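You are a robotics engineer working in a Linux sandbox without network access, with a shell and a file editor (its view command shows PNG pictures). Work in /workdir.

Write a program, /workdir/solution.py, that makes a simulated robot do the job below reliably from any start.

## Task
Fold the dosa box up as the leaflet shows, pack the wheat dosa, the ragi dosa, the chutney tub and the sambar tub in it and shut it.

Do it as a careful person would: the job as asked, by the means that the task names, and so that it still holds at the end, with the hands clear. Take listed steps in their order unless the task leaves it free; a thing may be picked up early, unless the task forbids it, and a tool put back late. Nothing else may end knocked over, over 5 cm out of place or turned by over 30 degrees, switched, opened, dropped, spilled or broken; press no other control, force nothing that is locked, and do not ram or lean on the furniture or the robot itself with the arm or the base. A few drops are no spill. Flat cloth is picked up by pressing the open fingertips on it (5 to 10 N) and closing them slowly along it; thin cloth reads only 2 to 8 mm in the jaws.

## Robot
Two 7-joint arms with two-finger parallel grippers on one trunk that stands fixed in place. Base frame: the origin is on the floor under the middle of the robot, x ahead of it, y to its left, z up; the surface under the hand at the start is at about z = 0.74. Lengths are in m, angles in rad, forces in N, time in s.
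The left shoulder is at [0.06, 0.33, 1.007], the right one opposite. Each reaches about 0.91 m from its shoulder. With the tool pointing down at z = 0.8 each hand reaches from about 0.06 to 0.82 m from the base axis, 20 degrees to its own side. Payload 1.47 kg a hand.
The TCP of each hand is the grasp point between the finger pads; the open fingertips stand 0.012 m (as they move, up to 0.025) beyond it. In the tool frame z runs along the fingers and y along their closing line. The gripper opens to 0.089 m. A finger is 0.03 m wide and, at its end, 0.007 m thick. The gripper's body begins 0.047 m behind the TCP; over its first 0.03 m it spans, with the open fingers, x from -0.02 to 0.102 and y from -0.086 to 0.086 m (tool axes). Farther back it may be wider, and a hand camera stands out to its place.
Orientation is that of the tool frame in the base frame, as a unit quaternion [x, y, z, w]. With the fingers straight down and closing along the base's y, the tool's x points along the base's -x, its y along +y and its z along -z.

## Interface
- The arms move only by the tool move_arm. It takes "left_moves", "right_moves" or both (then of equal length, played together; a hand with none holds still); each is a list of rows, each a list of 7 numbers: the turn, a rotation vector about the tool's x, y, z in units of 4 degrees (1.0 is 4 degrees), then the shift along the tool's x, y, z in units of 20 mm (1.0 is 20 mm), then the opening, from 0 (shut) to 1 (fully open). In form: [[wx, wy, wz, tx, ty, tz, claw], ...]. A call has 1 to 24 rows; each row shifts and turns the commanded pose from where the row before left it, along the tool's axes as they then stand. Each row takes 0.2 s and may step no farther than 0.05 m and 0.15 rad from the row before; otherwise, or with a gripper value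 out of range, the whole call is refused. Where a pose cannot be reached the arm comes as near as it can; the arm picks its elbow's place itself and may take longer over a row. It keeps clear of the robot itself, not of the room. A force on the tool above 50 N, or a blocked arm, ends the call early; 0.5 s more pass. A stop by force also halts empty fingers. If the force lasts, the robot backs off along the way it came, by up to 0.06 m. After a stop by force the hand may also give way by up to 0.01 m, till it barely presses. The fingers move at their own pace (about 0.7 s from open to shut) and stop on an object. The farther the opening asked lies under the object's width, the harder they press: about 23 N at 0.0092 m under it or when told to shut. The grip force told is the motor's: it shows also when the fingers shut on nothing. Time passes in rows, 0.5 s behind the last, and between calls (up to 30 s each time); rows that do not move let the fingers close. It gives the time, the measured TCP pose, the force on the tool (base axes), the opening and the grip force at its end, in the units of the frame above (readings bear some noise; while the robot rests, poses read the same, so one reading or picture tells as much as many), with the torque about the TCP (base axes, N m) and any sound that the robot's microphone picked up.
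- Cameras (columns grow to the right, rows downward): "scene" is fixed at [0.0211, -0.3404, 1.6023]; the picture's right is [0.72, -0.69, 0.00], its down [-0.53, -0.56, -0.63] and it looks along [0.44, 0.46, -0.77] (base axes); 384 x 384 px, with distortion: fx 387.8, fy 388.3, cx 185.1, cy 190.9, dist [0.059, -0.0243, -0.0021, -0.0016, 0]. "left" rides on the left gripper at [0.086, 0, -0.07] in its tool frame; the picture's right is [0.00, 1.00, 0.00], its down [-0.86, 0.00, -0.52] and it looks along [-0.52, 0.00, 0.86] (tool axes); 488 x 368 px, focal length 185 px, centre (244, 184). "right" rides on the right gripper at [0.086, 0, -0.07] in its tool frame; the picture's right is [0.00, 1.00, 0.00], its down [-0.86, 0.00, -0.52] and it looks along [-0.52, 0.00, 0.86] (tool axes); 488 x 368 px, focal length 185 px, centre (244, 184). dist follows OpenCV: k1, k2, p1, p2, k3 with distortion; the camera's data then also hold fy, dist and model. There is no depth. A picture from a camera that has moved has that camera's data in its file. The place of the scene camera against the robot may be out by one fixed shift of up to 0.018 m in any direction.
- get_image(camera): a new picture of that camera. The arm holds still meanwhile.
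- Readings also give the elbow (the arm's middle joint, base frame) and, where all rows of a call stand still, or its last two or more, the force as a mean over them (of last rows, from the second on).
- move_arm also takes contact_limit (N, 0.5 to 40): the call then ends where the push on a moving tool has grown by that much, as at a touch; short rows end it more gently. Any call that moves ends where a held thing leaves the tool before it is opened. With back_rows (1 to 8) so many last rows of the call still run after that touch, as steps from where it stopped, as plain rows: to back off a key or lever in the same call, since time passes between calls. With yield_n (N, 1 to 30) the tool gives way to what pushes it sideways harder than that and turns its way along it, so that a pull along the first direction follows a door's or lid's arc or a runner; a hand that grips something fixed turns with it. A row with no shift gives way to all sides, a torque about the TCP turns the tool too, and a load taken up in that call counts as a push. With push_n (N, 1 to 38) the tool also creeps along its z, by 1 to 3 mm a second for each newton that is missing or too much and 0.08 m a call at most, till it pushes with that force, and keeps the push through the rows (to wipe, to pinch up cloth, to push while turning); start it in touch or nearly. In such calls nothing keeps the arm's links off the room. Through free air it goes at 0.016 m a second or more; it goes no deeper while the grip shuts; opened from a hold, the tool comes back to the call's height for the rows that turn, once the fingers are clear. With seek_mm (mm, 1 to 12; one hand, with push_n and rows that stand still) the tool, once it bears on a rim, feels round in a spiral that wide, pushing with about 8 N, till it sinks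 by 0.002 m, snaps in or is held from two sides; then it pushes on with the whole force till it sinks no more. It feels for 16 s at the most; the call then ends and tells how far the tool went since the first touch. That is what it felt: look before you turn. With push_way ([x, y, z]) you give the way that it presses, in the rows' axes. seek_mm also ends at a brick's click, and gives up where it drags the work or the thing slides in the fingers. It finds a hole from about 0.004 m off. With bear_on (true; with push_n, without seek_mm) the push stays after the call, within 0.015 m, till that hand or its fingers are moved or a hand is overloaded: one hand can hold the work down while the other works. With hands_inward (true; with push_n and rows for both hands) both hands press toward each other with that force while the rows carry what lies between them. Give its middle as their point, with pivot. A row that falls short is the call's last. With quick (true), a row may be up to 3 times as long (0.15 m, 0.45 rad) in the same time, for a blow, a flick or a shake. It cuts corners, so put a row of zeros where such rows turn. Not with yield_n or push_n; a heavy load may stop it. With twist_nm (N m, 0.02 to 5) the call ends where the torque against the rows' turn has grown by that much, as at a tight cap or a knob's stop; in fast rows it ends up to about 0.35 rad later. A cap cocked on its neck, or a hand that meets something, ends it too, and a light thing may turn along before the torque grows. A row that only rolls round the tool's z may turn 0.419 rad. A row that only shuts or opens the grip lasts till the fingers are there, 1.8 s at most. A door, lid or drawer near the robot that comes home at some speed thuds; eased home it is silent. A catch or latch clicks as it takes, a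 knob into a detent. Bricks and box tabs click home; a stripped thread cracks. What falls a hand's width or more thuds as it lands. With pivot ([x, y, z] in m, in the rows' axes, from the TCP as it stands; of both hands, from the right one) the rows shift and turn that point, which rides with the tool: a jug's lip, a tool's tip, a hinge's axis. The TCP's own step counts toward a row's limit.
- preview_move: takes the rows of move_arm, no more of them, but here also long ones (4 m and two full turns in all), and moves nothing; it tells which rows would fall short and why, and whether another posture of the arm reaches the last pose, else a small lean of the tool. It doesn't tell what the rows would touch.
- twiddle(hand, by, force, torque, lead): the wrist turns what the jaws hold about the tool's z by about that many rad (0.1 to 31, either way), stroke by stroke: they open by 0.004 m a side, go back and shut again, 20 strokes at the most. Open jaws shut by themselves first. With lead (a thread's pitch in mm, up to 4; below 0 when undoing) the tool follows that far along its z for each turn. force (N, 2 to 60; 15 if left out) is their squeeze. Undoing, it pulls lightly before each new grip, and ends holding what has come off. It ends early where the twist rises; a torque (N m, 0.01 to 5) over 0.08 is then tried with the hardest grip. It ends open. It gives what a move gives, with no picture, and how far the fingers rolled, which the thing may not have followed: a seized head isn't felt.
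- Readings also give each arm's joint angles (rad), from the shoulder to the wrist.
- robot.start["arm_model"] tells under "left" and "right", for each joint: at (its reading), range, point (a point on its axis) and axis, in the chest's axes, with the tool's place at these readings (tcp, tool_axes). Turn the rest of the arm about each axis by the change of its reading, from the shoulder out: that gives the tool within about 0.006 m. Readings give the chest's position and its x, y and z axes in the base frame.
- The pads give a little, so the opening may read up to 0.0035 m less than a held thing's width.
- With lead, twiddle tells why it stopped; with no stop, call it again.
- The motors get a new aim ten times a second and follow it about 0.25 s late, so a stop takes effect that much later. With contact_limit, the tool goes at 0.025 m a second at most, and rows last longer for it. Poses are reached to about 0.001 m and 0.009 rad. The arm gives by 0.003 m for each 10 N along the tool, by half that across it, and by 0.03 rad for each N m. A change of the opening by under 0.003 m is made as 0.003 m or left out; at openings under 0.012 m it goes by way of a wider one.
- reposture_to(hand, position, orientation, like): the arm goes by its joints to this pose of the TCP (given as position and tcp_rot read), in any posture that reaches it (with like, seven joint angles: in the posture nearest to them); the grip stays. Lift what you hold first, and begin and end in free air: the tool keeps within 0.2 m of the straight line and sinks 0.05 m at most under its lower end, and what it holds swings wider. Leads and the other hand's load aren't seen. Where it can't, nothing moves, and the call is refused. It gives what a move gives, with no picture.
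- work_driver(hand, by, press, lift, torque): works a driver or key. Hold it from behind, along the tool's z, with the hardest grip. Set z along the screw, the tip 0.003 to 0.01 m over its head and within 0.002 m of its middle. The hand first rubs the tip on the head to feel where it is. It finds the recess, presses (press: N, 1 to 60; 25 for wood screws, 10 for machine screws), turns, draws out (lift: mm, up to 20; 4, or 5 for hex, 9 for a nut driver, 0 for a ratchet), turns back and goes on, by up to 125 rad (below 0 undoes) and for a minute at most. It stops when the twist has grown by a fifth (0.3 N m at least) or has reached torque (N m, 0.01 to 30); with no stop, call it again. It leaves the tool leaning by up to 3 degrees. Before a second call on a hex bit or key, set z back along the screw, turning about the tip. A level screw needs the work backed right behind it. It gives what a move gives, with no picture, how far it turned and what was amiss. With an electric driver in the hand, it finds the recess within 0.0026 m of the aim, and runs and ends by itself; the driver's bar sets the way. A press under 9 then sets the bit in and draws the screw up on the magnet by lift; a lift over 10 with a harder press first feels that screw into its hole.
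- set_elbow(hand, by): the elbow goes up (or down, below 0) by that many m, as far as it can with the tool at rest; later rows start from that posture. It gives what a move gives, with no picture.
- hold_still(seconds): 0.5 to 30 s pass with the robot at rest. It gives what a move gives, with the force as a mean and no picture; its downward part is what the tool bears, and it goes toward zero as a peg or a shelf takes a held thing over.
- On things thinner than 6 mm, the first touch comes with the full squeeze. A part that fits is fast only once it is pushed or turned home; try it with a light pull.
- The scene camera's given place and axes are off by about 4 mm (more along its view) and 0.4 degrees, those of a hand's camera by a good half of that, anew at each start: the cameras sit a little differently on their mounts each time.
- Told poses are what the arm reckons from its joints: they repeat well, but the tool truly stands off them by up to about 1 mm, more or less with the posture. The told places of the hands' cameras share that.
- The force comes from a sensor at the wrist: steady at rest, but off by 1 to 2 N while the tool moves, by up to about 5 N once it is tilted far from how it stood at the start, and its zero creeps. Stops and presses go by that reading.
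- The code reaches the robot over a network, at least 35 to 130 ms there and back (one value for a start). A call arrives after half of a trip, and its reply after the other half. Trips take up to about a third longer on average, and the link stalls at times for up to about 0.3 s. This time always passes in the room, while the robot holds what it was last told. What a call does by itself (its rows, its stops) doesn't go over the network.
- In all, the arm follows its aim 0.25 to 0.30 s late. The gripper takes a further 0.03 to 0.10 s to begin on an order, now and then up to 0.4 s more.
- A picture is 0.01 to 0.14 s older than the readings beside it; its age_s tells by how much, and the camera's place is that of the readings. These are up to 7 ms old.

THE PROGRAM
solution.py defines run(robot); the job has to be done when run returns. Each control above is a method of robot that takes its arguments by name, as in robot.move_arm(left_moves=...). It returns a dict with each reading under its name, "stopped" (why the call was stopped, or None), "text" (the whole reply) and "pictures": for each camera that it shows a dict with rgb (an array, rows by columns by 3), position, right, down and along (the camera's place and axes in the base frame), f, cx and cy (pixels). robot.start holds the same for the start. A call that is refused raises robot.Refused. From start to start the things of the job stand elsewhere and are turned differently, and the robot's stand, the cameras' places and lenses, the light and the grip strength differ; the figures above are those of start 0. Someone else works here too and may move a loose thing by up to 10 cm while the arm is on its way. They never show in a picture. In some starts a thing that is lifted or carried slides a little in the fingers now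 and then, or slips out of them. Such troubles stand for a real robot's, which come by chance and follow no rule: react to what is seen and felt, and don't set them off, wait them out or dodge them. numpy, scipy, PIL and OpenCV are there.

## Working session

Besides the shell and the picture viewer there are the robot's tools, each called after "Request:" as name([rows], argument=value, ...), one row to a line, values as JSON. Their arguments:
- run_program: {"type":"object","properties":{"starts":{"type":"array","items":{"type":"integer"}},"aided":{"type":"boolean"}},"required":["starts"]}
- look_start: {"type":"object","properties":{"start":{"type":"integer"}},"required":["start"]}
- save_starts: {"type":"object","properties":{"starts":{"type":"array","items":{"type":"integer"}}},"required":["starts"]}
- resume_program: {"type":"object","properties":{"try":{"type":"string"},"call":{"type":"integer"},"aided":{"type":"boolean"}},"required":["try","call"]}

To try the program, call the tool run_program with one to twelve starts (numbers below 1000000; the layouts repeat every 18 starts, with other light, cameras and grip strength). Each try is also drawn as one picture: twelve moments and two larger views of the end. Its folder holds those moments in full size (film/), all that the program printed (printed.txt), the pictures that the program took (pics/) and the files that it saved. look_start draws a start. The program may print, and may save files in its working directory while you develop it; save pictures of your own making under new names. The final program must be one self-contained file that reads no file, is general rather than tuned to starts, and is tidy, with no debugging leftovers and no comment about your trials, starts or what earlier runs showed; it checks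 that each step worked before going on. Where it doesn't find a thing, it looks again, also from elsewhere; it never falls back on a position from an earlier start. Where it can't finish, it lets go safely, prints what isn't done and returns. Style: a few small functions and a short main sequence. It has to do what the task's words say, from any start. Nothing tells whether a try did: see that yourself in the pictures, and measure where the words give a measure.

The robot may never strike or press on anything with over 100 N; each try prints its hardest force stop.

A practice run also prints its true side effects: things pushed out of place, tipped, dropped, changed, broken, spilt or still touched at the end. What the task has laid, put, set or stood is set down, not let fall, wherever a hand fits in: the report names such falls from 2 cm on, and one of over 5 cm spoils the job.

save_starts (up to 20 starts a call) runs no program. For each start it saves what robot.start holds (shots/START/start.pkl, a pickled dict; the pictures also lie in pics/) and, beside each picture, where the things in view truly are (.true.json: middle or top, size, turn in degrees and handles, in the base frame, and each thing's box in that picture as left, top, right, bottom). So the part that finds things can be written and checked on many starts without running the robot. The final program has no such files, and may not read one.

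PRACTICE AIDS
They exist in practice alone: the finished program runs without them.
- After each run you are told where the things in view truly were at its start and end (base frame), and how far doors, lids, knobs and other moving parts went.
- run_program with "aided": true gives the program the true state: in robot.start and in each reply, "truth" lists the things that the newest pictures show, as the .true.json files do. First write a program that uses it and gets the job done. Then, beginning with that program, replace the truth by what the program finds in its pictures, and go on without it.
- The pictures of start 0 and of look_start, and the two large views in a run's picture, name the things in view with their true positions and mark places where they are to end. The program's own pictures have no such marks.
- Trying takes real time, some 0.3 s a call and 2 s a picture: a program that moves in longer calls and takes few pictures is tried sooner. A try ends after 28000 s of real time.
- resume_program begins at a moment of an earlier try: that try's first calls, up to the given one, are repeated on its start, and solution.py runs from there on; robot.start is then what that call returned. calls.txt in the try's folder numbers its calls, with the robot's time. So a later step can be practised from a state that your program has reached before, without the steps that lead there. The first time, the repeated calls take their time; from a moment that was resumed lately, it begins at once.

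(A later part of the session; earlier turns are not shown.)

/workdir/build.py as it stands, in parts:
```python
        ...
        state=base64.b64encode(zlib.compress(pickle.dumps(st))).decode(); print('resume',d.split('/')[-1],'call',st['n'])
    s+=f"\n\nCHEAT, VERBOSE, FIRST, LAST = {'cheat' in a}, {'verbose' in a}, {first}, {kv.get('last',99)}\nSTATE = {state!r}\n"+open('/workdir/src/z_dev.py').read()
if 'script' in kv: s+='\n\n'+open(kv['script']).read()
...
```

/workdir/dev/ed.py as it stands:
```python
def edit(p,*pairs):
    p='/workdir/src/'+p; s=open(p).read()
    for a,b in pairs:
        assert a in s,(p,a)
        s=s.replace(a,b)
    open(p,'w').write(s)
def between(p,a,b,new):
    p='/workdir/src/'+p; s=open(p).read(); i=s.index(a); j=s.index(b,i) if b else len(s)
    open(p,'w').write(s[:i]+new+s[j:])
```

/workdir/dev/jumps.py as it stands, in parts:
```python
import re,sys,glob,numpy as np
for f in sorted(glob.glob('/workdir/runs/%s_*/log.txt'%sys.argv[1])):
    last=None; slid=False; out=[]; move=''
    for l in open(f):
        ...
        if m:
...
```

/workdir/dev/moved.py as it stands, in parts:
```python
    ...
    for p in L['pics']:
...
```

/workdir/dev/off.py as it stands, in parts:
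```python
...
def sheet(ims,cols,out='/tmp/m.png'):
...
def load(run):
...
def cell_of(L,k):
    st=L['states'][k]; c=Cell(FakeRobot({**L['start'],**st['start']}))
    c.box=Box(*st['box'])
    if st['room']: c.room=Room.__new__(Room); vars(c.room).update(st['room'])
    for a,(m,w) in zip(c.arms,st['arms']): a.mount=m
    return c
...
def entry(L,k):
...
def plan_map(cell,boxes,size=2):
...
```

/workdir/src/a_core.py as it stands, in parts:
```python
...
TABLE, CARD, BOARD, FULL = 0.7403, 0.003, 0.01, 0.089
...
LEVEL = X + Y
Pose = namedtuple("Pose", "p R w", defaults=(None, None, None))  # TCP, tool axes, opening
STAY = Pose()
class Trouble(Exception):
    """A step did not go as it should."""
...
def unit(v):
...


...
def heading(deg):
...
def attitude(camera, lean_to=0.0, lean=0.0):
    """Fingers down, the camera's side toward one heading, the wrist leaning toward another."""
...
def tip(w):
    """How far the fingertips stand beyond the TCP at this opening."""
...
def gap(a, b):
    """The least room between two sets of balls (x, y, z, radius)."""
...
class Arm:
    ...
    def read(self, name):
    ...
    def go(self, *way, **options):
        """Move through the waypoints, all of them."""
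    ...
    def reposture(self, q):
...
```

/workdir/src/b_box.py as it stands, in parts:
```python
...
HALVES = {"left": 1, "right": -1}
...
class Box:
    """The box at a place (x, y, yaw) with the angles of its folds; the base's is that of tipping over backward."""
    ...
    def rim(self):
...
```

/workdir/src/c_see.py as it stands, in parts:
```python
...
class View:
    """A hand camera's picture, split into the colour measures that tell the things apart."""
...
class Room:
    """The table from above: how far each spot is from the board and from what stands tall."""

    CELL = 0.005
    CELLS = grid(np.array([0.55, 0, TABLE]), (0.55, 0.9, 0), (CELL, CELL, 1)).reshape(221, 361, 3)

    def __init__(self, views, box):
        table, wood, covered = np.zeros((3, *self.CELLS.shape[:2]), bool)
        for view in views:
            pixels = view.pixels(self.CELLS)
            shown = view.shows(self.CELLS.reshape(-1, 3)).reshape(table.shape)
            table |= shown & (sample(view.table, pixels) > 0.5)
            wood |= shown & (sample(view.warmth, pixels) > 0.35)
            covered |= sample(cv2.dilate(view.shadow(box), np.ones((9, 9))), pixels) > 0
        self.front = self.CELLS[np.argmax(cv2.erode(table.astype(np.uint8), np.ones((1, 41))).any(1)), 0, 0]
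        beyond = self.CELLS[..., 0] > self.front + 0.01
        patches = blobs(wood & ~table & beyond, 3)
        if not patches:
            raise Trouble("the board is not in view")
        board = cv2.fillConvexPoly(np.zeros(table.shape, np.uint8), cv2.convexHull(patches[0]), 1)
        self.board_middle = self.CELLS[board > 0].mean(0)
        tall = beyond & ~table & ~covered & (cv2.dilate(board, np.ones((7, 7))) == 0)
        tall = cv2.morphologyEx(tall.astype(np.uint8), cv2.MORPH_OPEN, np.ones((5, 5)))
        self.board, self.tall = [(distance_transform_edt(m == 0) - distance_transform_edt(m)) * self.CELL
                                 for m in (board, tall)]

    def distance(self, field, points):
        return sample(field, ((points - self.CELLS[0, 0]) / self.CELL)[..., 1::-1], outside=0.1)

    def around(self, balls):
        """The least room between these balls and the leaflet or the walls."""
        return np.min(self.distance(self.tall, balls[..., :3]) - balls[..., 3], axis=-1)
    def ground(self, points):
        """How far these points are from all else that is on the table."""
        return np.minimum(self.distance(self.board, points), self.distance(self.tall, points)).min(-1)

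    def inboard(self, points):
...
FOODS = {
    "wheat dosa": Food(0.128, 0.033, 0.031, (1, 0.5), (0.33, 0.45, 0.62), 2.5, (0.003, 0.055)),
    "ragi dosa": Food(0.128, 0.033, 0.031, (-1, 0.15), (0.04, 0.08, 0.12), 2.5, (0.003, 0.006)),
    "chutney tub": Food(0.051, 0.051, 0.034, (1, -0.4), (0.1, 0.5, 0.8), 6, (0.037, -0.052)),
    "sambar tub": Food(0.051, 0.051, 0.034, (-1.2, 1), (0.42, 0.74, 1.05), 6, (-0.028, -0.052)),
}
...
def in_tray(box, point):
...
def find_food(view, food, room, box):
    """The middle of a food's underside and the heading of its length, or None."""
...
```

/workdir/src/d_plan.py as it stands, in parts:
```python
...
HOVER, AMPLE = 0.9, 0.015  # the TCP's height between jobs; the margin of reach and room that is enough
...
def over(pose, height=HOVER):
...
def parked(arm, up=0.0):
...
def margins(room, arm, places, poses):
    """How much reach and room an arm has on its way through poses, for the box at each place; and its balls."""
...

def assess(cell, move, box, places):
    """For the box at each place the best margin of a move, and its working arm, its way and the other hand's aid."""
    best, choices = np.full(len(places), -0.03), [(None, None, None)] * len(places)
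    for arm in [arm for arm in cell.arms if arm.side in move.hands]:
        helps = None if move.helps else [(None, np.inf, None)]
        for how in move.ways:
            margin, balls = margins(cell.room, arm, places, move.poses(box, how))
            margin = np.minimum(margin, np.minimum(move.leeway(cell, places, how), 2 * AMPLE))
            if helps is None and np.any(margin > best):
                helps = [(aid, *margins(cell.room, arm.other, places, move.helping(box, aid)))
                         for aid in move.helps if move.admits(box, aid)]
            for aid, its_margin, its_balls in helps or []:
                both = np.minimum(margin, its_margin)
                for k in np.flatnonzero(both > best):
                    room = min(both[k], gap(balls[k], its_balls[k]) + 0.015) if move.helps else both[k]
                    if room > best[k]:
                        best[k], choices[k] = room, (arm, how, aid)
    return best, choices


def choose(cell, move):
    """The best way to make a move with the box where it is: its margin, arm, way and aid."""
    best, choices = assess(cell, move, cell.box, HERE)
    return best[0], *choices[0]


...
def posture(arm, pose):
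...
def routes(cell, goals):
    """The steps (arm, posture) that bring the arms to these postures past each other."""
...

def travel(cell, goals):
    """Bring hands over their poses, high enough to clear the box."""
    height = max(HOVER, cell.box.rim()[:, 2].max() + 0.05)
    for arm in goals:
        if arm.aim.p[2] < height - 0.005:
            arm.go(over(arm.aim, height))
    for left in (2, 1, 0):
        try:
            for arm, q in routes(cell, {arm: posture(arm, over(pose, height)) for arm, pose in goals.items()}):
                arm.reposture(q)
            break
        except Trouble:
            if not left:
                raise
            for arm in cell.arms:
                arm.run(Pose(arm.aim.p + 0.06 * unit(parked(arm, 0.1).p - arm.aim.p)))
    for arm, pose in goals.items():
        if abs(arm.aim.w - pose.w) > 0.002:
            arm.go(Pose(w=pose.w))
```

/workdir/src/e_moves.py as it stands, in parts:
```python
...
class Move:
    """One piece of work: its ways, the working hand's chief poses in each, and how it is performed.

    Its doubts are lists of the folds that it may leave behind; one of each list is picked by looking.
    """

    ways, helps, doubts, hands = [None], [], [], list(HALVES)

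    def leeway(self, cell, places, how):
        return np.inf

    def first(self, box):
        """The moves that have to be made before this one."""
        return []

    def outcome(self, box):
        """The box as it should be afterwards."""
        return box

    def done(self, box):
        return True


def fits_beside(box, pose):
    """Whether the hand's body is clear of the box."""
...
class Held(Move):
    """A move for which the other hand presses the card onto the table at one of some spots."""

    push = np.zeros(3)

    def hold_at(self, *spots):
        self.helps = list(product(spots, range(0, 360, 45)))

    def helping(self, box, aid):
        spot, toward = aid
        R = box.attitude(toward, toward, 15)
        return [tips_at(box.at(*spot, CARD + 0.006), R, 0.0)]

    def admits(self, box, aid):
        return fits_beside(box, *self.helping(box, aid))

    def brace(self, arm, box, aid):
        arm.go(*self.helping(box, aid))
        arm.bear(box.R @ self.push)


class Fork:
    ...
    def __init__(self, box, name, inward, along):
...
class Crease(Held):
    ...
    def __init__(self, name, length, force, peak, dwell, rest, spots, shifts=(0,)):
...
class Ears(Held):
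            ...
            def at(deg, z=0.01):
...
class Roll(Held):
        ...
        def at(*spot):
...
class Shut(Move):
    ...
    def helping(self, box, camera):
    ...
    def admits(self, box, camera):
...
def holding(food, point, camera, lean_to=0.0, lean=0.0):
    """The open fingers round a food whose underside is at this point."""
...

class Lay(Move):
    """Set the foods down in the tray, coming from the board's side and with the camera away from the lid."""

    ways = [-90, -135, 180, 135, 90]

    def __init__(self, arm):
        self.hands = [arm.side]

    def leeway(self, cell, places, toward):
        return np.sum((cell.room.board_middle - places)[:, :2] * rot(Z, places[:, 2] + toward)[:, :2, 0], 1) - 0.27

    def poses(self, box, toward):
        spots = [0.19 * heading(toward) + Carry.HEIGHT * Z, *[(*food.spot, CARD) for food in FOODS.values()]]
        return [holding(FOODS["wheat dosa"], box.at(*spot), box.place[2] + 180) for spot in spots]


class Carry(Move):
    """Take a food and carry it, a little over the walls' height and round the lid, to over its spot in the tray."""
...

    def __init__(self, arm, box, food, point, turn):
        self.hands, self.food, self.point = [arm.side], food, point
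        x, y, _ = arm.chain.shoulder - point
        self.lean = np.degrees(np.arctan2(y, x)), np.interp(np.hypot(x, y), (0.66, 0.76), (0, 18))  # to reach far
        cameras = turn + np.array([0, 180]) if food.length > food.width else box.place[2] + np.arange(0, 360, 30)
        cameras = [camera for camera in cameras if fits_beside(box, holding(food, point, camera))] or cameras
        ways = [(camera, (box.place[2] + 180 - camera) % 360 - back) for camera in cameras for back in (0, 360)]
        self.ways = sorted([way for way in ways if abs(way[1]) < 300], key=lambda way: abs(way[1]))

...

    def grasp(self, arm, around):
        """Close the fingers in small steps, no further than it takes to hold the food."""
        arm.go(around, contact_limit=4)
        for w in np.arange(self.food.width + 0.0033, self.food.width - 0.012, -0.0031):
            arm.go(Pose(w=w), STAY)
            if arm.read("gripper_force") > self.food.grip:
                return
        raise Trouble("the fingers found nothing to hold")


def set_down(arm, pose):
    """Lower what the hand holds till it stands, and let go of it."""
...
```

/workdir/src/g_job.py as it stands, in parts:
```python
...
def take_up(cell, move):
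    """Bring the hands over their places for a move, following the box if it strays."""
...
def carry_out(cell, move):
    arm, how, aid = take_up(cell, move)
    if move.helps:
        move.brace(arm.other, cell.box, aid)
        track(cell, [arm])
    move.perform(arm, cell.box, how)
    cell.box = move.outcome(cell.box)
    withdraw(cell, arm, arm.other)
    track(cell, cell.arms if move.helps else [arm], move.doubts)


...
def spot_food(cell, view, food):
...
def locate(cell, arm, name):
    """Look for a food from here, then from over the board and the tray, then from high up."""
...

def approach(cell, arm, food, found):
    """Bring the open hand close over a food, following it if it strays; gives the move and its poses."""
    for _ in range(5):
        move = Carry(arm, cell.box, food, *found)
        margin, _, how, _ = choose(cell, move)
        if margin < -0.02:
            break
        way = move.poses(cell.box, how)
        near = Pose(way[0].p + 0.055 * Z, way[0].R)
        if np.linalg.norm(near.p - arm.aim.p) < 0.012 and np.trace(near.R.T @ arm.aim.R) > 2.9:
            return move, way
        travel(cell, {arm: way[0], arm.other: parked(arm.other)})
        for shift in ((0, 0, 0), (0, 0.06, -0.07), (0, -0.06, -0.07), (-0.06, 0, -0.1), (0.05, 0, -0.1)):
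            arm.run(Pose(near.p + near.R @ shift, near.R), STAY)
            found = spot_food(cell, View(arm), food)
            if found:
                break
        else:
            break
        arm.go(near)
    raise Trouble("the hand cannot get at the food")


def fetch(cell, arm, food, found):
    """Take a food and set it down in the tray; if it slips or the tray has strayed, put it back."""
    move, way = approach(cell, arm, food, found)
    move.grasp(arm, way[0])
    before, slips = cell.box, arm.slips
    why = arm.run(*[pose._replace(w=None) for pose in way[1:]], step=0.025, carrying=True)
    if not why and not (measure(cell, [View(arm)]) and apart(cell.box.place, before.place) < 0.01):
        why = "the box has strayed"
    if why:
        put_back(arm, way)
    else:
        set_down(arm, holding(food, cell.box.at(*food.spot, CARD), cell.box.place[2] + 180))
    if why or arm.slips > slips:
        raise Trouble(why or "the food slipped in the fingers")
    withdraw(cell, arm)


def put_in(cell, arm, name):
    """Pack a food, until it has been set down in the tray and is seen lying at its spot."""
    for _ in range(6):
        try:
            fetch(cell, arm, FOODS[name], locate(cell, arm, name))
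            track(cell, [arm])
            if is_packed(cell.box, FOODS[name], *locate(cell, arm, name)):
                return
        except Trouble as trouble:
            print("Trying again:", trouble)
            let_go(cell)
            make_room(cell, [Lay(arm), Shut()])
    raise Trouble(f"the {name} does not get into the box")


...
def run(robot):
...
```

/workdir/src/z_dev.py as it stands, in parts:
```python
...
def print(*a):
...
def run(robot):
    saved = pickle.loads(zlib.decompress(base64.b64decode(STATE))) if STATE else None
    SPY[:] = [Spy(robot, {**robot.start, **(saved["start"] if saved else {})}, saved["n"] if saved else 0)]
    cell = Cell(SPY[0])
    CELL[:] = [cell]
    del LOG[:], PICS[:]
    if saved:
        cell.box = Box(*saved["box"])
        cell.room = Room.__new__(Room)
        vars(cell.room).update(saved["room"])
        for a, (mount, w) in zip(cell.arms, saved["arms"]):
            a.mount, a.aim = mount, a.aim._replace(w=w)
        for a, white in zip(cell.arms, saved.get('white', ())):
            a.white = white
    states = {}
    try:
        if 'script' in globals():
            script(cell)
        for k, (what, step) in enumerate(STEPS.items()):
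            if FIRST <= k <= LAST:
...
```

```bash
cd /workdir && for s in 10 5 6 15 17; do echo "=== $s"; grep -v "^      #" runs/056_start$s/log.txt | sed -n '/== 3/,/== 4/p' | grep -B5 -A6 "^Trying" | cut -c1-170; done; grep -B12 -A3 "^Trying" runs/056_start17/log.txt | cut -c1-200 | head -40
```

```text
=== 10
  #366 t710 track[50] (0.411 0.195 -43.5) err [-0.1  0.7  0.5] TIP 0 fw 90/89 wt 90/90 iw 90/90 bw 35/35 l 1 f 67 ls 90/90 lfe 90/90 lbe 85/85 lw 90 rs 90/90 rfe 90/90 rb
  #367 food[51] ragi dosa (array([0.424, 0.194, 0.743]), 137) true ([0.423, 0.192, 0.758], 136.0, 0)
  #368 food[52] chutney tub (array([ 0.443, -0.231,  0.75 ]), 109) true ([0.438, -0.227, 0.767], 9.0, 0)
  #373 food[53] chutney tub (array([ 0.441, -0.227,  0.75 ]), 109) true ([0.438, -0.227, 0.767], 9.0, 0)
   #379 stopped in row 2 (right hand): the held thing left the tool; the commanded pose is now the measured one
Trying again: stopped in row 2 (right hand): the held thing left the tool; the commanded pose is now the measured one
  #389 t739 survey[54] (0.410 0.193 -43.8) err [-0.5 -1.3  0.2] TIP 0 fw 90/89 wt 90/90 iw 90/90 bw 32 l 2/-1 f 67 ls 90/90 lfe 90/90 lbe 85 lw 90 rs 90/90 rfe 90/90 rbe 
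  #390 food[55] chutney tub (array([ 0.442, -0.223,  0.75 ]), 0) true ([0.439, -0.226, 0.767], 9.0, 0)
  #395 food[56] chutney tub (array([ 0.443, -0.227,  0.75 ]), 100) true ([0.439, -0.226, 0.767], 9.0, 0)
  #408 t770 track[57] (0.411 0.194 -43.5) err [0.4 0.  0.5] TIP 0 fw 90/89 wt 90/90 iw 90/90 bw 34/35 l 2/-1 f 67 ls 90 lfe 90 lbe 87/85 lw 90 rs 90/90 rfe 90/90 rbe 89/8
  #409 food[58] chutney tub (array([0.402, 0.135, 0.743]), 91) true ([0.399, 0.136, 0.76], 9.0, 0)
  #410 food[59] sambar tub None true ([0.527, -0.213, 0.767], 9.0, 0)
=== 5
  #371 food[53] chutney tub (array([ 0.492, -0.212,  0.75 ]), 138) true ([0.489, -0.213, 0.767], -174.0, 0)
  #376 food[54] chutney tub (array([ 0.485, -0.213,  0.75 ]), 31) true ([0.489, -0.213, 0.767], -174.0, 0)
  #381 food[55] chutney tub (array([ 0.492, -0.212,  0.75 ]), 139) true ([0.489, -0.213, 0.767], -174.0, 0)
  #386 food[56] chutney tub (array([ 0.485, -0.213,  0.75 ]), 139) true ([0.489, -0.213, 0.767], -174.0, 0)
  #391 food[57] chutney tub (array([ 0.492, -0.212,  0.75 ]), 139) true ([0.489, -0.213, 0.767], -174.0, 0)
Trying again: the hand cannot get at the food
  #399 t717 survey[58] (0.382 0.201 24.5) err [-2.3 -0.2 -0.5] TIP 0 fw 90/89 wt 90/91 iw 90/88 bw 34 l -2 f 65 ls 90/90 lfe 90/90 lbe 86/86 lw 90/90 rs 90/90 rfe 90/90 r
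  #400 food[59] chutney tub (array([ 0.493, -0.21 ,  0.75 ]), 140) true ([0.489, -0.213, 0.767], -174.0, 0)
  #405 food[60] chutney tub (array([ 0.491, -0.212,  0.75 ]), 36) true ([0.489, -0.213, 0.767], -174.0, 0)
  #418 t746 track[61] (0.383 0.202 24.6) err [-0.9  0.6 -0.4] TIP 0 fw 90/89 wt 90/91 iw 90/88 bw 35/34 l -3/-1 f 65 ls 90 lfe 90 lbe 87/86 lw 90 rs 90/90 rfe 90/90 rbe 8
  #419 food[62] chutney tub (array([0.435, 0.17 , 0.743]), 114) true ([0.434, 0.169, 0.76], -144.0, 0)
  #420 food[63] sambar tub None true ([0.4, -0.221, 0.767], -174.0, 0)
  #425 food[64] sambar tub (array([ 0.4 , -0.22,  0.75]), 175) true ([0.4, -0.221, 0.767], -174.0, 0)
  #430 food[65] sambar tub (array([ 0.397, -0.222,  0.75 ]), 116) true ([0.4, -0.221, 0.767], -174.0, 0)
   #436 stopped in row 7 (right hand): the held thing left the tool; the commanded pose is now the measured one
Trying again: stopped in row 7 (right hand): the held thing left the tool; the commanded pose is now the measured one
  #447 t786 survey[66] (0.382 0.201 24.4) err [-2.1  0.2 -0.6] TIP 0 fw 90/89 wt 90/91 iw 90/88 bw 35 l -2 f 65 ls 90/90 lfe 90/90 lbe 87/86 lw 90/90 rs 90/90 rfe 90/90 r
  #448 food[67] sambar tub (array([ 0.393, -0.191,  0.75 ]), 44) true ([0.392, -0.193, 0.767], -160.0, 0)
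  #453 food[68] sambar tub (array([ 0.39 , -0.193,  0.75 ]), 110) true ([0.392, -0.193, 0.767], -160.0, 0)
  #466 t825 track[69] (0.383 0.202 24.4) err [-1.1 -0.1 -0.6] TIP 0 fw 90/89 wt 90/91 iw 90/88 bw 34/34 l -3 f 65 ls 90/90 lfe 90/90 lbe 87/86 lw 90 rs 90/90 rfe 90/90 rb
  #467 food[70] sambar tub (array([0.381, 0.144, 0.743]), 24) true ([0.379, 0.143, 0.76], 110.0, 0)
  #472 t830 track[71] (0.383 0.202 24.5) err [-1.4  0.4 -0.5] TIP 0 fw 90/89 wt 90/91 iw 90/88 bw 35/34 l -2 f 65 ls 90/90 lfe 90/90 lbe 87/86 lw 90 rs 90/90 rfe 90/90 rb
=== 6
  #395 food[59] sambar tub (array([ 0.505, -0.198,  0.75 ]), 150) true ([0.506, -0.197, 0.767], 142.0, 0)
  #400 food[60] sambar tub (array([ 0.508, -0.196,  0.75 ]), 38) true ([0.506, -0.197, 0.767], 142.0, 0)
  #405 food[61] sambar tub (array([ 0.505, -0.198,  0.75 ]), 149) true ([0.506, -0.197, 0.767], 142.0, 0)
  #410 food[62] sambar tub (array([ 0.507, -0.196,  0.75 ]), 40) true ([0.506, -0.197, 0.767], 142.0, 0)
  #415 food[63] sambar tub (array([ 0.505, -0.198,  0.75 ]), 152) true ([0.506, -0.197, 0.767], 142.0, 0)
Trying again: the hand cannot get at the food
  #423 t797 survey[64] (0.382 0.210 25.4) err [-0.8 -1.   0.4] TIP 0 fw 90/89 wt 90/89 iw 90/90 bw 35 l -1 f 65 ls 90/90 lfe 90/90 lbe 85 lw 90/89 rs 90/89 rfe 90/90 rbe 
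  #427 t810 track[65] (0.381 0.210 25.3) err [-1.1 -0.7  0.3] TIP 0 fw 90/89 wt 90/89 iw 90/90 bw 35/35 l -2/-1 f 65 ls 90 lfe 90/90 lbe 86 lw 90 rs 90/89 rfe 90/90 rbe 8
 > Slide [ 0.3742  0.2098 25.3877]: left (-1, 0) aid None  (#427)
  #433 t817 track[66] (0.376 0.210 25.2) err [-0.4  0.1  0.2] TIP 0 fw 90/89 wt 90/89 iw 90/90 bw 36/35 l -2/-1 f 65 ls 90 lfe 90/90 lbe 86 lw 90 rs 90/90 rfe 90/90 rbe 8
  #434 food[67] sambar tub (array([ 0.505, -0.199,  0.75 ]), 49) true ([0.506, -0.197, 0.767], 142.0, 0)
  #441 food[68] sambar tub (array([ 0.507, -0.196,  0.75 ]), 39) true ([0.506, -0.197, 0.767], 142.0, 0)
=== 15
  #348 food[47] ragi dosa (array([ 0.465, -0.176,  0.75 ]), 89) true ([0.465, -0.178, 0.765], 88.0, 0)
  #352 food[48] ragi dosa None true ([0.524, -0.198, 0.765], 89.0, 0)
  #354 food[49] ragi dosa (array([ 0.531, -0.196,  0.75 ]), 88) true ([0.529, -0.2, 0.765], 88.0, 0)
  #359 food[50] ragi dosa (array([ 0.531, -0.196,  0.75 ]), 89) true ([0.529, -0.2, 0.765], 88.0, 0)
   #365 stopped in row 9 (right hand): the held thing left the tool; the commanded pose is now the measured one
Trying again: stopped in row 9 (right hand): the held thing left the tool; the commanded pose is now the measured one
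  #376 t718 survey[51] (0.344 0.102 13.0) err [ 0.5 -0.3  0. ] TIP 0 fw 90 wt 90/89 iw 90 bw 35/35 l -1/-1 f 65/65 ls 90/89 lfe 90/90 lbe 88/87 lw 90/88 rs 90 rfe 90 rbe 
  #377 food[52] ragi dosa (array([ 0.5  , -0.153,  0.75 ]), 107) true ([0.499, -0.156, 0.765], 106.0, 0)
  #382 food[53] ragi dosa (array([ 0.501, -0.154,  0.75 ]), 106) true ([0.499, -0.156, 0.765], 106.0, 0)
  #394 t750 track[54] (0.343 0.103 13.1) err [0.4 0.7 0.1] TIP 0 fw 90/89 wt 90/89 iw 90/90 bw 35/35 l -1 f 65 ls 90/89 lfe 90/90 lbe 88/87 lw 90 rs 90/90 rfe 90/90 rbe 8
  #395 food[55] ragi dosa (array([0.345, 0.111, 0.743]), 14) true ([0.346, 0.11, 0.758], -167.0, 0)
  #396 food[56] chutney tub None true ([0.371, -0.223, 0.767], 90.0, 0)
=== 17
  #340 t672 track[44] (0.369 0.167 18.1) err [-0.5  0.4  0.1] TIP 0 fw 90/89 wt 90/90 iw 90/90 bw 36/35 l -2 f 66 ls 90/90 lfe 90/90 lbe 86/85 lw 90/88 rs 90 rfe 90/90 rb
  #341 food[45] wheat dosa (array([0.359, 0.222, 0.743]), 19) true ([0.36, 0.222, 0.758], -162.0, 0)
  #342 food[46] ragi dosa None true ([0.437, -0.165, 0.765], -39.0, 0)
  #346 food[47] ragi dosa (array([ 0.435, -0.162,  0.75 ]), 140) true ([0.437, -0.165, 0.765], -39.0, 0)
  #350 food[48] ragi dosa (array([ 0.434, -0.163,  0.75 ]), 140) true ([0.437, -0.165, 0.765], -39.0, 0)
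Trying again: the right hand was held up: stopped in row 2 (right hand): the force on the tool changed by as much as was asked; the commanded pose now lies on the row's l
  #359 t693 survey[49] (0.370 0.167 18.4) err [-0.4 -0.4  0.4] TIP 0 fw 90/89 wt 90/90 iw 90/90 bw 35 l -2/-1 f 65/66 ls 90/90 lfe 90/90 lbe 86/85 lw 90/88 rs 90 rfe 90 r
  #360 food[50] ragi dosa (array([ 0.462, -0.15 ,  0.75 ]), 140) true ([0.465, -0.152, 0.765], -40.0, 0)
  #365 food[51] ragi dosa (array([ 0.462, -0.149,  0.75 ]), 140) true ([0.465, -0.152, 0.765], -40.0, 0)
  #377 t722 track[52] (0.369 0.167 18.0) err [-0.6 -0.1 -0. ] TIP 0 fw 90/89 wt 90/90 iw 90/90 bw 35/35 l -2 f 65 ls 90/90 lfe 90/90 lbe 86/85 lw 90 rs 90/90 rfe 90/90 rb
  #378 food[53] ragi dosa (array([0.374, 0.177, 0.743]), 18) true ([0.375, 0.177, 0.758], 18.0, 0)
  #379 food[54] chutney tub (array([ 0.46 , -0.065,  0.75 ]), 143) true ([0.459, -0.063, 0.767], -37.0, 0)
      #339 r [  4.2  53.9 159.3] [-0.7 -0.7 -1. ] w 41.7 g 0.0 o [ 0. -1.  0.]
  #340 t672 track[44] (0.369 0.167 18.1) err [-0.5  0.4  0.1] TIP 0 fw 90/89 wt 90/90 iw 90/90 bw 36/35 l -2 f 66 ls 90/90 lfe 90/90 lbe 86/85 lw 90/88 rs 90 rfe 90/90 rbe 87/86 rw 87
  #341 food[45] wheat dosa (array([0.359, 0.222, 0.743]), 19) true ([0.36, 0.222, 0.758], -162.0, 0)
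  #342 food[46] ragi dosa None true ([0.437, -0.165, 0.765], -39.0, 0)
      #343 r [  4.2  54.1 211. ] [-0.1 -0.5 -1.1] w 41.7 g 0.2 o [ 1. -0.  0.]
      #345 r [ -20.2 -326.   280.1] [-0.5 -0.5 -1. ] w 0.0 g 20.8 o [ 0. -1. -0.]
  #346 food[47] ragi dosa (array([ 0.435, -0.162,  0.75 ]), 140) true ([0.437, -0.165, 0.765], -39.0, 0)
      #348 r [ -39.6 -333.2  211.3] [-0.2 -0.6 -0.8] w 52.0 g 0.1 o [ 0. -0.  0.]
      #349 r [ -40.2 -332.8   93.4] [-0.2 -0.2 -0.7] w 52.0 g 0.0 o [ 0. -0.  0.]
  #350 food[48] ragi dosa (array([ 0.434, -0.163,  0.75 ]), 140) true ([0.437, -0.165, 0.765], -39.0, 0)
      #351 r [ -40.  -332.9   93.8] [-0.2 -0.2 -0.7] w 52.0 g 0.2 o [ 0. -1.  0.]
      #352 r [ -40.7 -333.6   62.5] [-1.4  0.   1.9] w 52.0 g 0.2 o [ 0. -0.  0.]
Trying again: the right hand was held up: stopped in row 2 (right hand): the force on the tool changed by as much as was asked; the commanded pose now lies on the row's line, as far along as the tool 
      #353 r [ -40.9 -333.6  159.3] [-0.6 -0.6 -0.8] w 52.0 g 0.1 o [ 0. -1.  0.]
      #354 r [ -41.1 -333.5  211.3] [-0.2 -0.5 -0.8] w 52.0 g 0.0 o [ 0. -1.  0.]
      #357 r [-113.  -349.1  340.1] [-0.3 -0.2 -0.7] w 0.0 g 21.7 o [ 0. -0.  0.]
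```

```bash
cd /workdir && OMP_NUM_THREADS=1 python dev/jumps.py 056 | cut -c1-200; OMP_NUM_THREADS=1 python dev/moved.py 056 | cut -c1-200
```

```text
056_start1 
056_start10 track[34] ERR -1.5 -8.5  1.6
056_start12 
056_start13 
056_start15 survey[0] ERR -1.7 -5.   0.3
056_start16 
056_start17 
056_start4 survey[0] ERR -6.7 -3.3 -0.1
056_start5 survey[0] ERR -4.  -4.1 -0.2
056_start6 
056_start7 track[21] ERR 0.1 4.4 0.4
056_start9 
056_start1 
056_start10 
056_start12 
056_start13 
056_start15 
056_start16 
056_start17 
056_start4 
056_start5 
056_start6 
056_start7 
056_start9 
```

```bash
cd /workdir && cat > /tmp/a.py <<'E'
exec(open('/workdir/dev/off.py').read())
ims=[]
for s in (1,4,5,6,7,9,10,12,13,15,16,17):
    L=load(f'056_start{s}')
    ks=[k for k,e in enumerate(L['log']) if e['tag']=='survey' and len(e['pics'])>=2]
    out=[]
    for k in ks:
        e,vs=entry(L,k); b=Box(*e['post']); r=Room(vs[:2],b)
        n,lab,st,cen=cv2.connectedComponentsWithStats((r.tall<0).astype(np.uint8))
        out.append([(int(st[i,4]*0.25),*np.round(Room.CELLS[int(cen[i,1]),int(cen[i,0]),:2],2).tolist()) for i in range(1,n) if st[i,4]<2000])
    print(s,[o for o in out if o])
    class C: room=r
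    ims.append(plan_map(C,[b],1))
sheet(ims,4)
E
OMP_NUM_THREADS=1 python /tmp/a.py
```

```text
1 [[(173, 0.5, 0.85)], [(189, 0.5, 0.84)], [(180, 0.5, 0.85)], [(177, 0.5, 0.85)], [(184, 0.5, 0.84)], [(189, 0.5, 0.84)], [(188, 0.5, 0.84)], [(180, 0.5, 0.85)]]
4 [[(472, 0.4, 0.82)], [(447, 0.4, 0.82), (30, 1.1, 0.48)], [(445, 0.4, 0.82), (3, 1.1, 0.57)], [(448, 0.4, 0.82), (5, 1.1, 0.66)], [(438, 0.4, 0.82), (5, 1.09, 0.43), (3, 1.1, -0.38)], [(463, 0.41, 0.82), (9, 1.1, -0.4)], [(446, 0.4, 0.82)], [(444, 0.4, 0.82), (3, 1.1, -0.44), (5, 1.1, -0.38), (4, 1.1, 0.64), (8, 1.1, 0.71)], [(442, 0.4, 0.82)], [(434, 0.4, 0.82), (18, 1.09, 0.65), (3, 1.1, -0.39)]]
5 [[(462, 0.4, 0.82)], [(460, 0.4, 0.82)], [(458, 0.4, 0.82), (9, 1.09, 0.5)], [(458, 0.4, 0.82), (7, 1.09, 0.68), (3, 1.1, 0.76)], [(428, 0.4, 0.82)], [(458, 0.4, 0.82)]]
6 [[(439, 0.4, 0.82), (12, 1.09, 0.5), (3, 1.1, -0.42), (4, 1.1, 0.39)], [(446, 0.4, 0.82), (6, 1.1, -0.37), (4, 1.1, 0.36), (3, 1.1, 0.58), (9, 1.1, 0.66), (9, 1.1, 0.72)], [(464, 0.41, 0.82)], [(438, 0.4, 0.82), (26, 0.78, 0.44)], [(441, 0.4, 0.82)]]
7 [[(350, 0.44, 0.83)], [(329, 0.44, 0.83)], [(322, 0.44, 0.83)], [(309, 0.43, 0.83), (21, 0.86, 0.41)]]
9 [[(467, 0.4, 0.82)], [(478, 0.41, 0.82)], [(474, 0.4, 0.82)], [(498, 0.41, 0.82)]]
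10 []
12 [[(448, 0.4, 0.82)], [(455, 0.4, 0.82), (41, 1.09, 0.47)], [(467, 0.4, 0.82), (21, 1.09, 0.44)]]
13 [[(3, 1.1, 0.52), (9, 1.1, 0.6), (8, 1.1, 0.67)], [(6, 1.1, 0.39), (36, 1.1, 0.54)]]
15 []
16 [[(486, 0.42, 0.82)], [(462, 0.42, 0.82)], [(454, 0.42, 0.82)], [(460, 0.42, 0.82), (3, 1.1, 0.5)]]
17 [[(453, 0.4, 0.82)], [(435, 0.4, 0.82), (18, 1.1, 0.4), (21, 1.1, 0.58)], [(416, 0.4, 0.82), (7, 1.1, 0.44)], [(418, 0.4, 0.82), (6, 1.1, 0.72)], [(422, 0.4, 0.82), (14, 1.1, 0.44)]]
```

View /tmp/m.png

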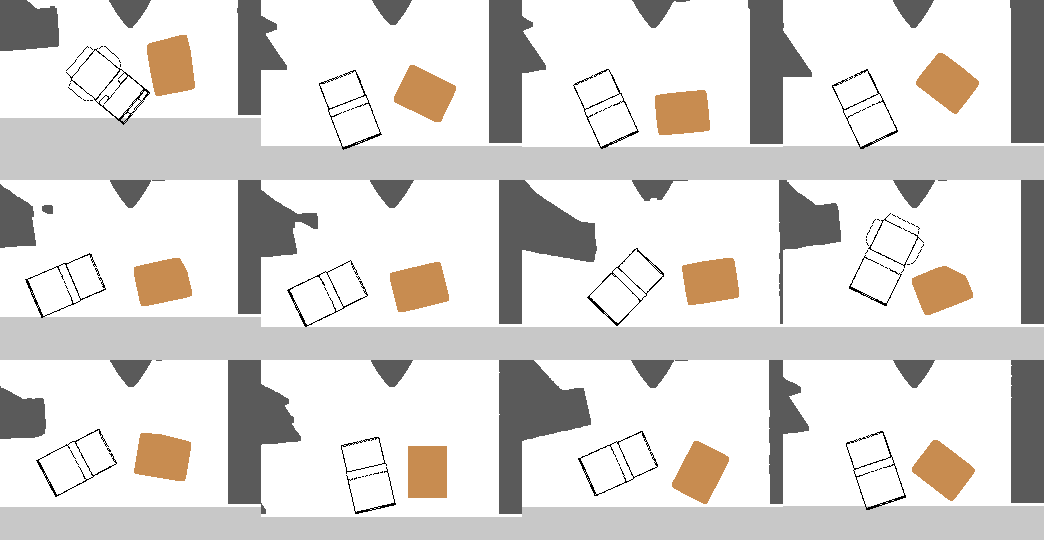

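```bash
cd /workdir && cat dev/ed.py && cat > /tmp/e.py <<'E'
exec(open('/workdir/dev/ed.py').read())
edit('c_see', '''        tall = cv2.morphologyEx(tall.astype(np.uint8), cv2.MORPH_OPEN, np.ones((5, 5)))
        self.board, self.tall = [(distance_transform_edt(m == 0) - distance_transform_edt(m)) * self.CELL
                                 for m in (board, tall)]
''','''        tall = cv2.morphologyEx(tall.astype(np.uint8), cv2.MORPH_OPEN, np.ones((5, 5)))
        self.board, self.things = self.field(board), self.field(board | tall)
        _, labels, stats, _ = cv2.connectedComponentsWithStats(tall)
        food = (stats[labels, cv2.CC_STAT_AREA] * self.CELL ** 2 < 0.012) & (self.board < 0.3)
        self.tall = self.field(tall * ~food)

    def field(self, mask):
        return (distance_transform_edt(mask == 0) - distance_transform_edt(mask)) * self.CELL
''')
edit('c_see', '''        return np.minimum(self.distance(self.board, points), self.distance(self.tall, points)).min(-1)
''','''        return self.distance(self.things, points).min(-1)
''')
edit('c_see', '''    """The table from above: how far each spot is from the board and from what stands tall."""
''','''    """The table from above: how far each spot is from the board, from what stands tall and from any thing."""
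''')
E
python /tmp/e.py
```

```text
def edit(p,*pairs):
    p='/workdir/src/'+p; s=open(p).read()
    for a,b in pairs:
        assert a in s,(p,a)
        s=s.replace(a,b)
    open(p,'w').write(s)
def between(p,a,b,new):
    p='/workdir/src/'+p; s=open(p).read(); i=s.index(a); j=s.index(b,i) if b else len(s)
    open(p,'w').write(s[:i]+new+s[j:])Traceback (most recent call last):
  File "/tmp/e.py", line 2, in <module>
    edit('c_see', '''        tall = cv2.morphologyEx(tall.astype(np.uint8), cv2.MORPH_OPEN, np.ones((5, 5)))
    ~~~~^^^^^^^^^^^^^^^^^^^^^^^^^^^^^^^^^^^^^^^^^^^^^^^^^^^^^^^^^^^^^^^^^^^^^^^^^^^^^^^^^^^^^^^^^^^^^^^^^^^^
            self.board, self.tall = [(distance_transform_edt(m == 0) - distance_transform_edt(m)) * self.CELL
            ^^^^^^^^^^^^^^^^^^^^^^^^^^^^^^^^^^^^^^^^^^^^^^^^^^^^^^^^^^^^^^^^^^^^^^^^^^^^^^^^^^^^^^^^^^^^^^^^^
    ...<8 lines>...
            return (distance_transform_edt(mask == 0) - distance_transform_edt(mask)) * self.CELL
            ^^^^^^^^^^^^^^^^^^^^^^^^^^^^^^^^^^^^^^^^^^^^^^^^^^^^^^^^^^^^^^^^^^^^^^^^^^^^^^^^^^^^^
    ''')
    ^^^^
  File "<string>", line 2, in edit
FileNotFoundError: [Errno 2] No such file or directory: '/workdir/src/c_see'
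```

```bash
cd /workdir && cat > /tmp/e.py <<'E'
exec(open('/workdir/dev/ed.py').read())
edit('c_see.py', ('''        self.board, self.tall = [(distance_transform_edt(m == 0) - distance_transform_edt(m)) * self.CELL
                                 for m in (board, tall)]
''','''        self.board, self.things = self.field(board), self.field(board | tall)
        _, labels, stats, _ = cv2.connectedComponentsWithStats(tall)
        food = (stats[labels, cv2.CC_STAT_AREA] * self.CELL ** 2 < 0.012) & (self.board < 0.3)
        self.tall = self.field(tall * ~food)

    def field(self, mask):
        return (distance_transform_edt(mask == 0) - distance_transform_edt(mask)) * self.CELL
'''), ('''        return np.minimum(self.distance(self.board, points), self.distance(self.tall, points)).min(-1)
''','''        return self.distance(self.things, points).min(-1)
'''), ('''    """The table from above: how far each spot is from the board and from what stands tall."""
''','''    """The table from above: how far each spot is from the board, from what stands tall and from any thing."""
'''))
between('d_plan.py', 'def assess(', 'def choose(', '''def aids(cell, move, box, places, arm):
    """Each aid that the other arm may give, or its rest, with its margins and its balls for the box at each place."""
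    if not move.helps:
        balls = arm.chain.balls(posture(arm, parked(arm))[None])
        return [(None, np.full(len(places), np.inf), balls.repeat(len(places), 0))]
    found = []
    for aid in [aid for aid in move.helps if move.admits(box, aid)]:
        margin, balls = margins(cell.room, arm, places, move.helping(box, aid))
        spare = move.firm - np.linalg.norm((balls[:, 0, :3] - arm.chain.shoulder) * LEVEL, axis=1)
        found.append((aid, move.rate(np.minimum(margin, spare), arm, aid), balls))
    return found


def assess(cell, move, box, places):
    """For the box at each place the best margin of a move, and its working arm, its way and the other hand's aid."""
    best, choices = np.full(len(places), -0.03), [(None, None, None)] * len(places)
    for arm in [arm for arm in cell.arms if arm.side in move.hands]:
        helps = None
        for how in move.ways:
            margin, balls = margins(cell.room, arm, places, move.poses(box, how))
            margin = move.rate(np.minimum(margin, move.leeway(cell, places, how)), arm, how)
            if helps is None and np.any(margin > best):
                helps = aids(cell, move, box, places, arm.other)
            for aid, its_margin, its_balls in helps or []:
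                both = np.minimum(margin, its_margin)
                for k in np.flatnonzero(both > best):
                    room = min(both[k], gap(balls[k], its_balls[k]) + 0.015)
                    if room > best[k]:
                        best[k], choices[k] = room, (arm, how, aid)
    return best, choices


''')
between('d_plan.py', 'def travel(', None, '''def travel(cell, goals):
    """Bring hands over their poses, high enough to clear the box."""
    height = max(HOVER, cell.box.rim()[:, 2].max() + 0.05)
    for left in (2, 1, 0):
        try:
            for arm in goals:
                if arm.aim.p[2] < height - 0.005:
                    arm.go(over(arm.aim, height))
            for arm, q in routes(cell, {arm: posture(arm, over(pose, height)) for arm, pose in goals.items()}):
                arm.reposture(q)
            break
        except Trouble:
            if not left:
                raise
            for arm in cell.arms:
                upright = attitude(np.degrees(np.arctan2(arm.aim.R[1, 0], arm.aim.R[0, 0])))
                arm.run(Pose(R=upright), Pose(arm.aim.p + 0.06 * unit(parked(arm, 0.1).p - arm.aim.p)))
    for arm, pose in goals.items():
        if abs(arm.aim.w - pose.w) > 0.002:
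            arm.go(Pose(w=pose.w))
''')
edit('e_moves.py', ('''    ways, helps, doubts, hands = [None], [], [], list(HALVES)

''','''    ways, helps, doubts, hands, tried = [None], [], [], list(HALVES), ()
    firm = np.inf  # how far from its shoulder the other hand can give its aid

    def rate(self, margin, arm, way):
        """A margin as it counts: no more than plenty, and less for a way that has been tried before."""
        return np.minimum(margin, 2 * AMPLE) - 0.008 * ((arm, way) in self.tried)

'''), ('''    push = np.zeros(3)
''','''    push, firm = np.zeros(3), 0.73
'''))
between('e_moves.py', '    def __init__(self, arm, box, food, point, turn):', '    def grasp(', '''    def __init__(self, arm, box, name, seen):
        self.hands, self.food, (self.point, turn) = [arm.side], FOODS[name], seen[name]
        x, y, _ = arm.chain.shoulder - self.point
        self.lean = np.degrees(np.arctan2(y, x)), np.interp(np.hypot(x, y), (0.66, 0.76), (0, 18))  # to reach far
        walls = [(x, y, 0, 0.005) for x, y, z in box.rim() if 0.01 < z - TABLE < 0.06]
        self.near = np.concatenate([walls, *[footprint(FOODS[other], *seen[other]) for other in seen if other != name]])
        long = self.food.length > self.food.width
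        grips = [max([(camera, aside) for aside in (0, 0.006, -0.006)], key=lambda grip: self.room(box, *grip))
                 for camera in (turn + np.array([0, 180]) if long else box.place[2] + np.arange(0, 360, 30))]
        enough = max(self.room(box, *grip) for grip in grips) - 0.003
        ways = [((box.place[2] + 180 - grip[0]) % 360 - back, *grip) for grip in grips for back in (0, 360)
                if self.room(box, *grip) > enough]
        self.ways = sorted([way for way in ways if abs(way[0]) < 300], key=lambda way: abs(way[0]))

    def around(self, camera, aside):
        return holding(self.food, self.point + aside * heading(camera + 90), camera, *self.lean)

    def room(self, box, camera, aside):
        """How clear the open hand is of the box and the other food, as far as that matters."""
        p, R, w = pose = self.around(camera, aside)
        fingers = [(*(p + R @ [x, k * (w / 2 + 0.004), tip(w)])[:2], 0, 0.004) for x in (-0.011, 0, 0.011) for k in (-1, 1)]
        return min(gap(np.array(fingers), self.near), 0.005) - 0.02 * (not fits_beside(box, pose))

    def poses(self, box, how):
        turn, camera, aside = how
        around, spot, (u, v, _) = self.around(camera, aside), self.food.spot, (self.point - box.o) @ box.R
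        round_lid = u > 0.03 and not in_tray(box, self.point)
        wide = np.copysign(0.19, v)
        via = [(u / 2 if abs(v) > 0.19 else u, wide), (0, wide)] if round_lid else np.linspace((u, v), spot, 4)[1:3]
        return [around, around._replace(p=around.p + (TABLE + self.HEIGHT - self.point[2]) * Z)] + [
            holding(self.food, box.at(*place, self.HEIGHT), camera + share * turn)
            for place, share in zip([*via, spot], (0.5, 1, 1))]

''')
edit('e_moves.py', ('''class Lay(Move):''','''def footprint(food, point, turn):
    """Balls that cover a food as it is seen from above."""
    middles = point + np.outer(np.linspace(-0.5, 0.5, 9) * (food.length - food.width), heading(turn))
    return np.c_[middles * LEVEL, np.full(9, food.width / 2)]


class Lay(Move):'''), ('''        arm.go(around, contact_limit=4)
''','''        arm.go(Pose(around.p + 0.04 * Z, around.R))
        arm.go(around, step=0.003, contact_limit=3.5)
'''))
between('g_job.py', 'def approach(', 'def fetch(', '''def approach(cell, arm, name, found):
    """Bring the open hand close over a food, following it if it strays; gives the move and its poses."""
    seen = {name: found}
    for _ in range(5):
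        move = Carry(arm, cell.box, name, seen)
        margin, _, how, _ = choose(cell, move)
        if margin < -0.02:
            break
        around = move.poses(cell.box, how)[0]
        travel(cell, {arm: around, arm.other: parked(arm.other)})
        view, found = peer(cell, arm, FOODS[name], around)
        others = {other: find_food(view, FOODS[other], cell.room, cell.box) for other in FOODS if other != name}
        seen.update({other: place for other, place in others.items() if place}, **{name: found})
        if np.linalg.norm(found[0] - move.point) < 0.015:
            move = Carry(arm, cell.box, name, seen)
            for way in move.ways:
                if abs(way[0] - how[0]) < 12:
                    return move, move.poses(cell.box, way)
    raise Trouble("the hand cannot get at the food")


def peer(cell, arm, food, around):
    """Look at a food from close over it, else from a little aside; gives the picture and the food's place."""
    near = Pose(around.p + 0.055 * Z, around.R)
    for shift in ((0, 0, 0), (0, 0.06, -0.07), (0, -0.06, -0.07), (-0.06, 0, -0.1), (0.05, 0, -0.1)):
        arm.run(Pose(near.p + near.R @ shift, near.R), STAY)
        view = View(arm)
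        found = spot_food(cell, view, food)
        if found:
            if any(shift):
                arm.go(near)
            return view, found
    raise Trouble("the food is not where it was")


''')
edit('g_job.py', ('''def fetch(cell, arm, food, found):''','''def fetch(cell, arm, name):'''),
 ('''    move, way = approach(cell, arm, food, found)
''','''    move, way = approach(cell, arm, name, locate(cell, arm, name))
'''), ('''        set_down(arm, holding(food, cell.box.at(*food.spot, CARD), cell.box.place[2] + 180))''','''        set_down(arm, holding(move.food, cell.box.at(*move.food.spot, CARD), cell.box.place[2] + 180))'''),
 ('''            fetch(cell, arm, FOODS[name], locate(cell, arm, name))''','''            fetch(cell, arm, name)'''),
 ('''    arm, how, aid = take_up(cell, move)
    if move.helps:''','''    arm, how, aid = take_up(cell, move)
    move.tried += ((arm, how), (arm.other, aid))
    if move.helps:'''))
edit('z_dev.py', ('''        vars(cell.room).update(saved["room"])
''','''        vars(cell.room).update(saved["room"])
        vars(cell.room).setdefault("things", np.minimum(cell.room.board, cell.room.tall))
'''))
s=open('/workdir/dev/off.py').read()
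s=s.replace("vars(c.room).update(st['room'])","vars(c.room).update(st['room']); vars(c.room).setdefault('things',np.minimum(c.room.board,c.room.tall))")
open('/workdir/dev/off.py','w').write(s)
E
python /tmp/e.py && ./build.py && cat dev/plan_test.py
```

```text
exec(open('/workdir/dev/off.py').read())
from multiprocessing import Pool
def one(run):
    L=load(run); c=cell_of(L,min(k for k in L['states'] if k>0)); boxes=[c.box]; out=[run+' %s front %.2f\n  '%(c.box.place.round(2),c.room.front)]
    def room(moves):
        for _ in range(4):
            t=time.time(); g=place_for(c,moves)
            if apart(g,c.box.place)>.006:
                S=[Slide(c.box,c.box.place+s*(g-c.box.place)) for s in (1,.7,.4)]; s=max(S,key=lambda s:min(choose(c,s)[0],0))
                out.append('[%.2f %.2f %.0f; %.0f %ds]'%(*s.goal,choose(c,s)[0]*1000,time.time()-t)); c.box=s.outcome(c.box); boxes.append(c.box)
            if apart(g,c.box.place)<.012: return
    def do(m,later=()):
        if c.box.can_slide() and choose(c,m)[0]<.002: room([m,*later])
        mg,arm,how,aid=choose(c,m); out.append('%s %.0f%s'%(getattr(m,'name',type(m).__name__),mg*1000,arm and arm.side[0])); c.box=m.outcome(c.box)
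    def wk(ms):
        room(ms)
        for k,m in enumerate(ms): do(m,ms[k+1:])
    try:
        first, second = sorted(map(side, HALVES), key=lambda move: -choose(c, move)[0]); do(first)
        wk([second,*map(Ears,HALVES),front(),Roll()]); wk([Tip(91,40),*map(wing,HALVES),flap(),Tip(0)])
        arm=min(c.arms, key=lambda arm: np.linalg.norm(arm.chain.shoulder - c.room.board_middle))
        room([Lay(arm),Shut()])
        for n,f in FOODS.items():
            T=[p['truth'][n] for p in L['pics'] if n in p['truth']][0]
            out.append('%s %.0f'%(n[:3],1000*choose(c,Carry(arm,c.box,f,np.r_[T['centre'][:2],.75],T['yaw']))[0]))
        do(Shut())
    except Trouble as e: out.append('TROUBLE %s'%e)
    print(' '.join(out),flush=True)
    return plan_map(c,boxes)
sheet(Pool(2).map(one,sys.argv[1:],1),3)
```

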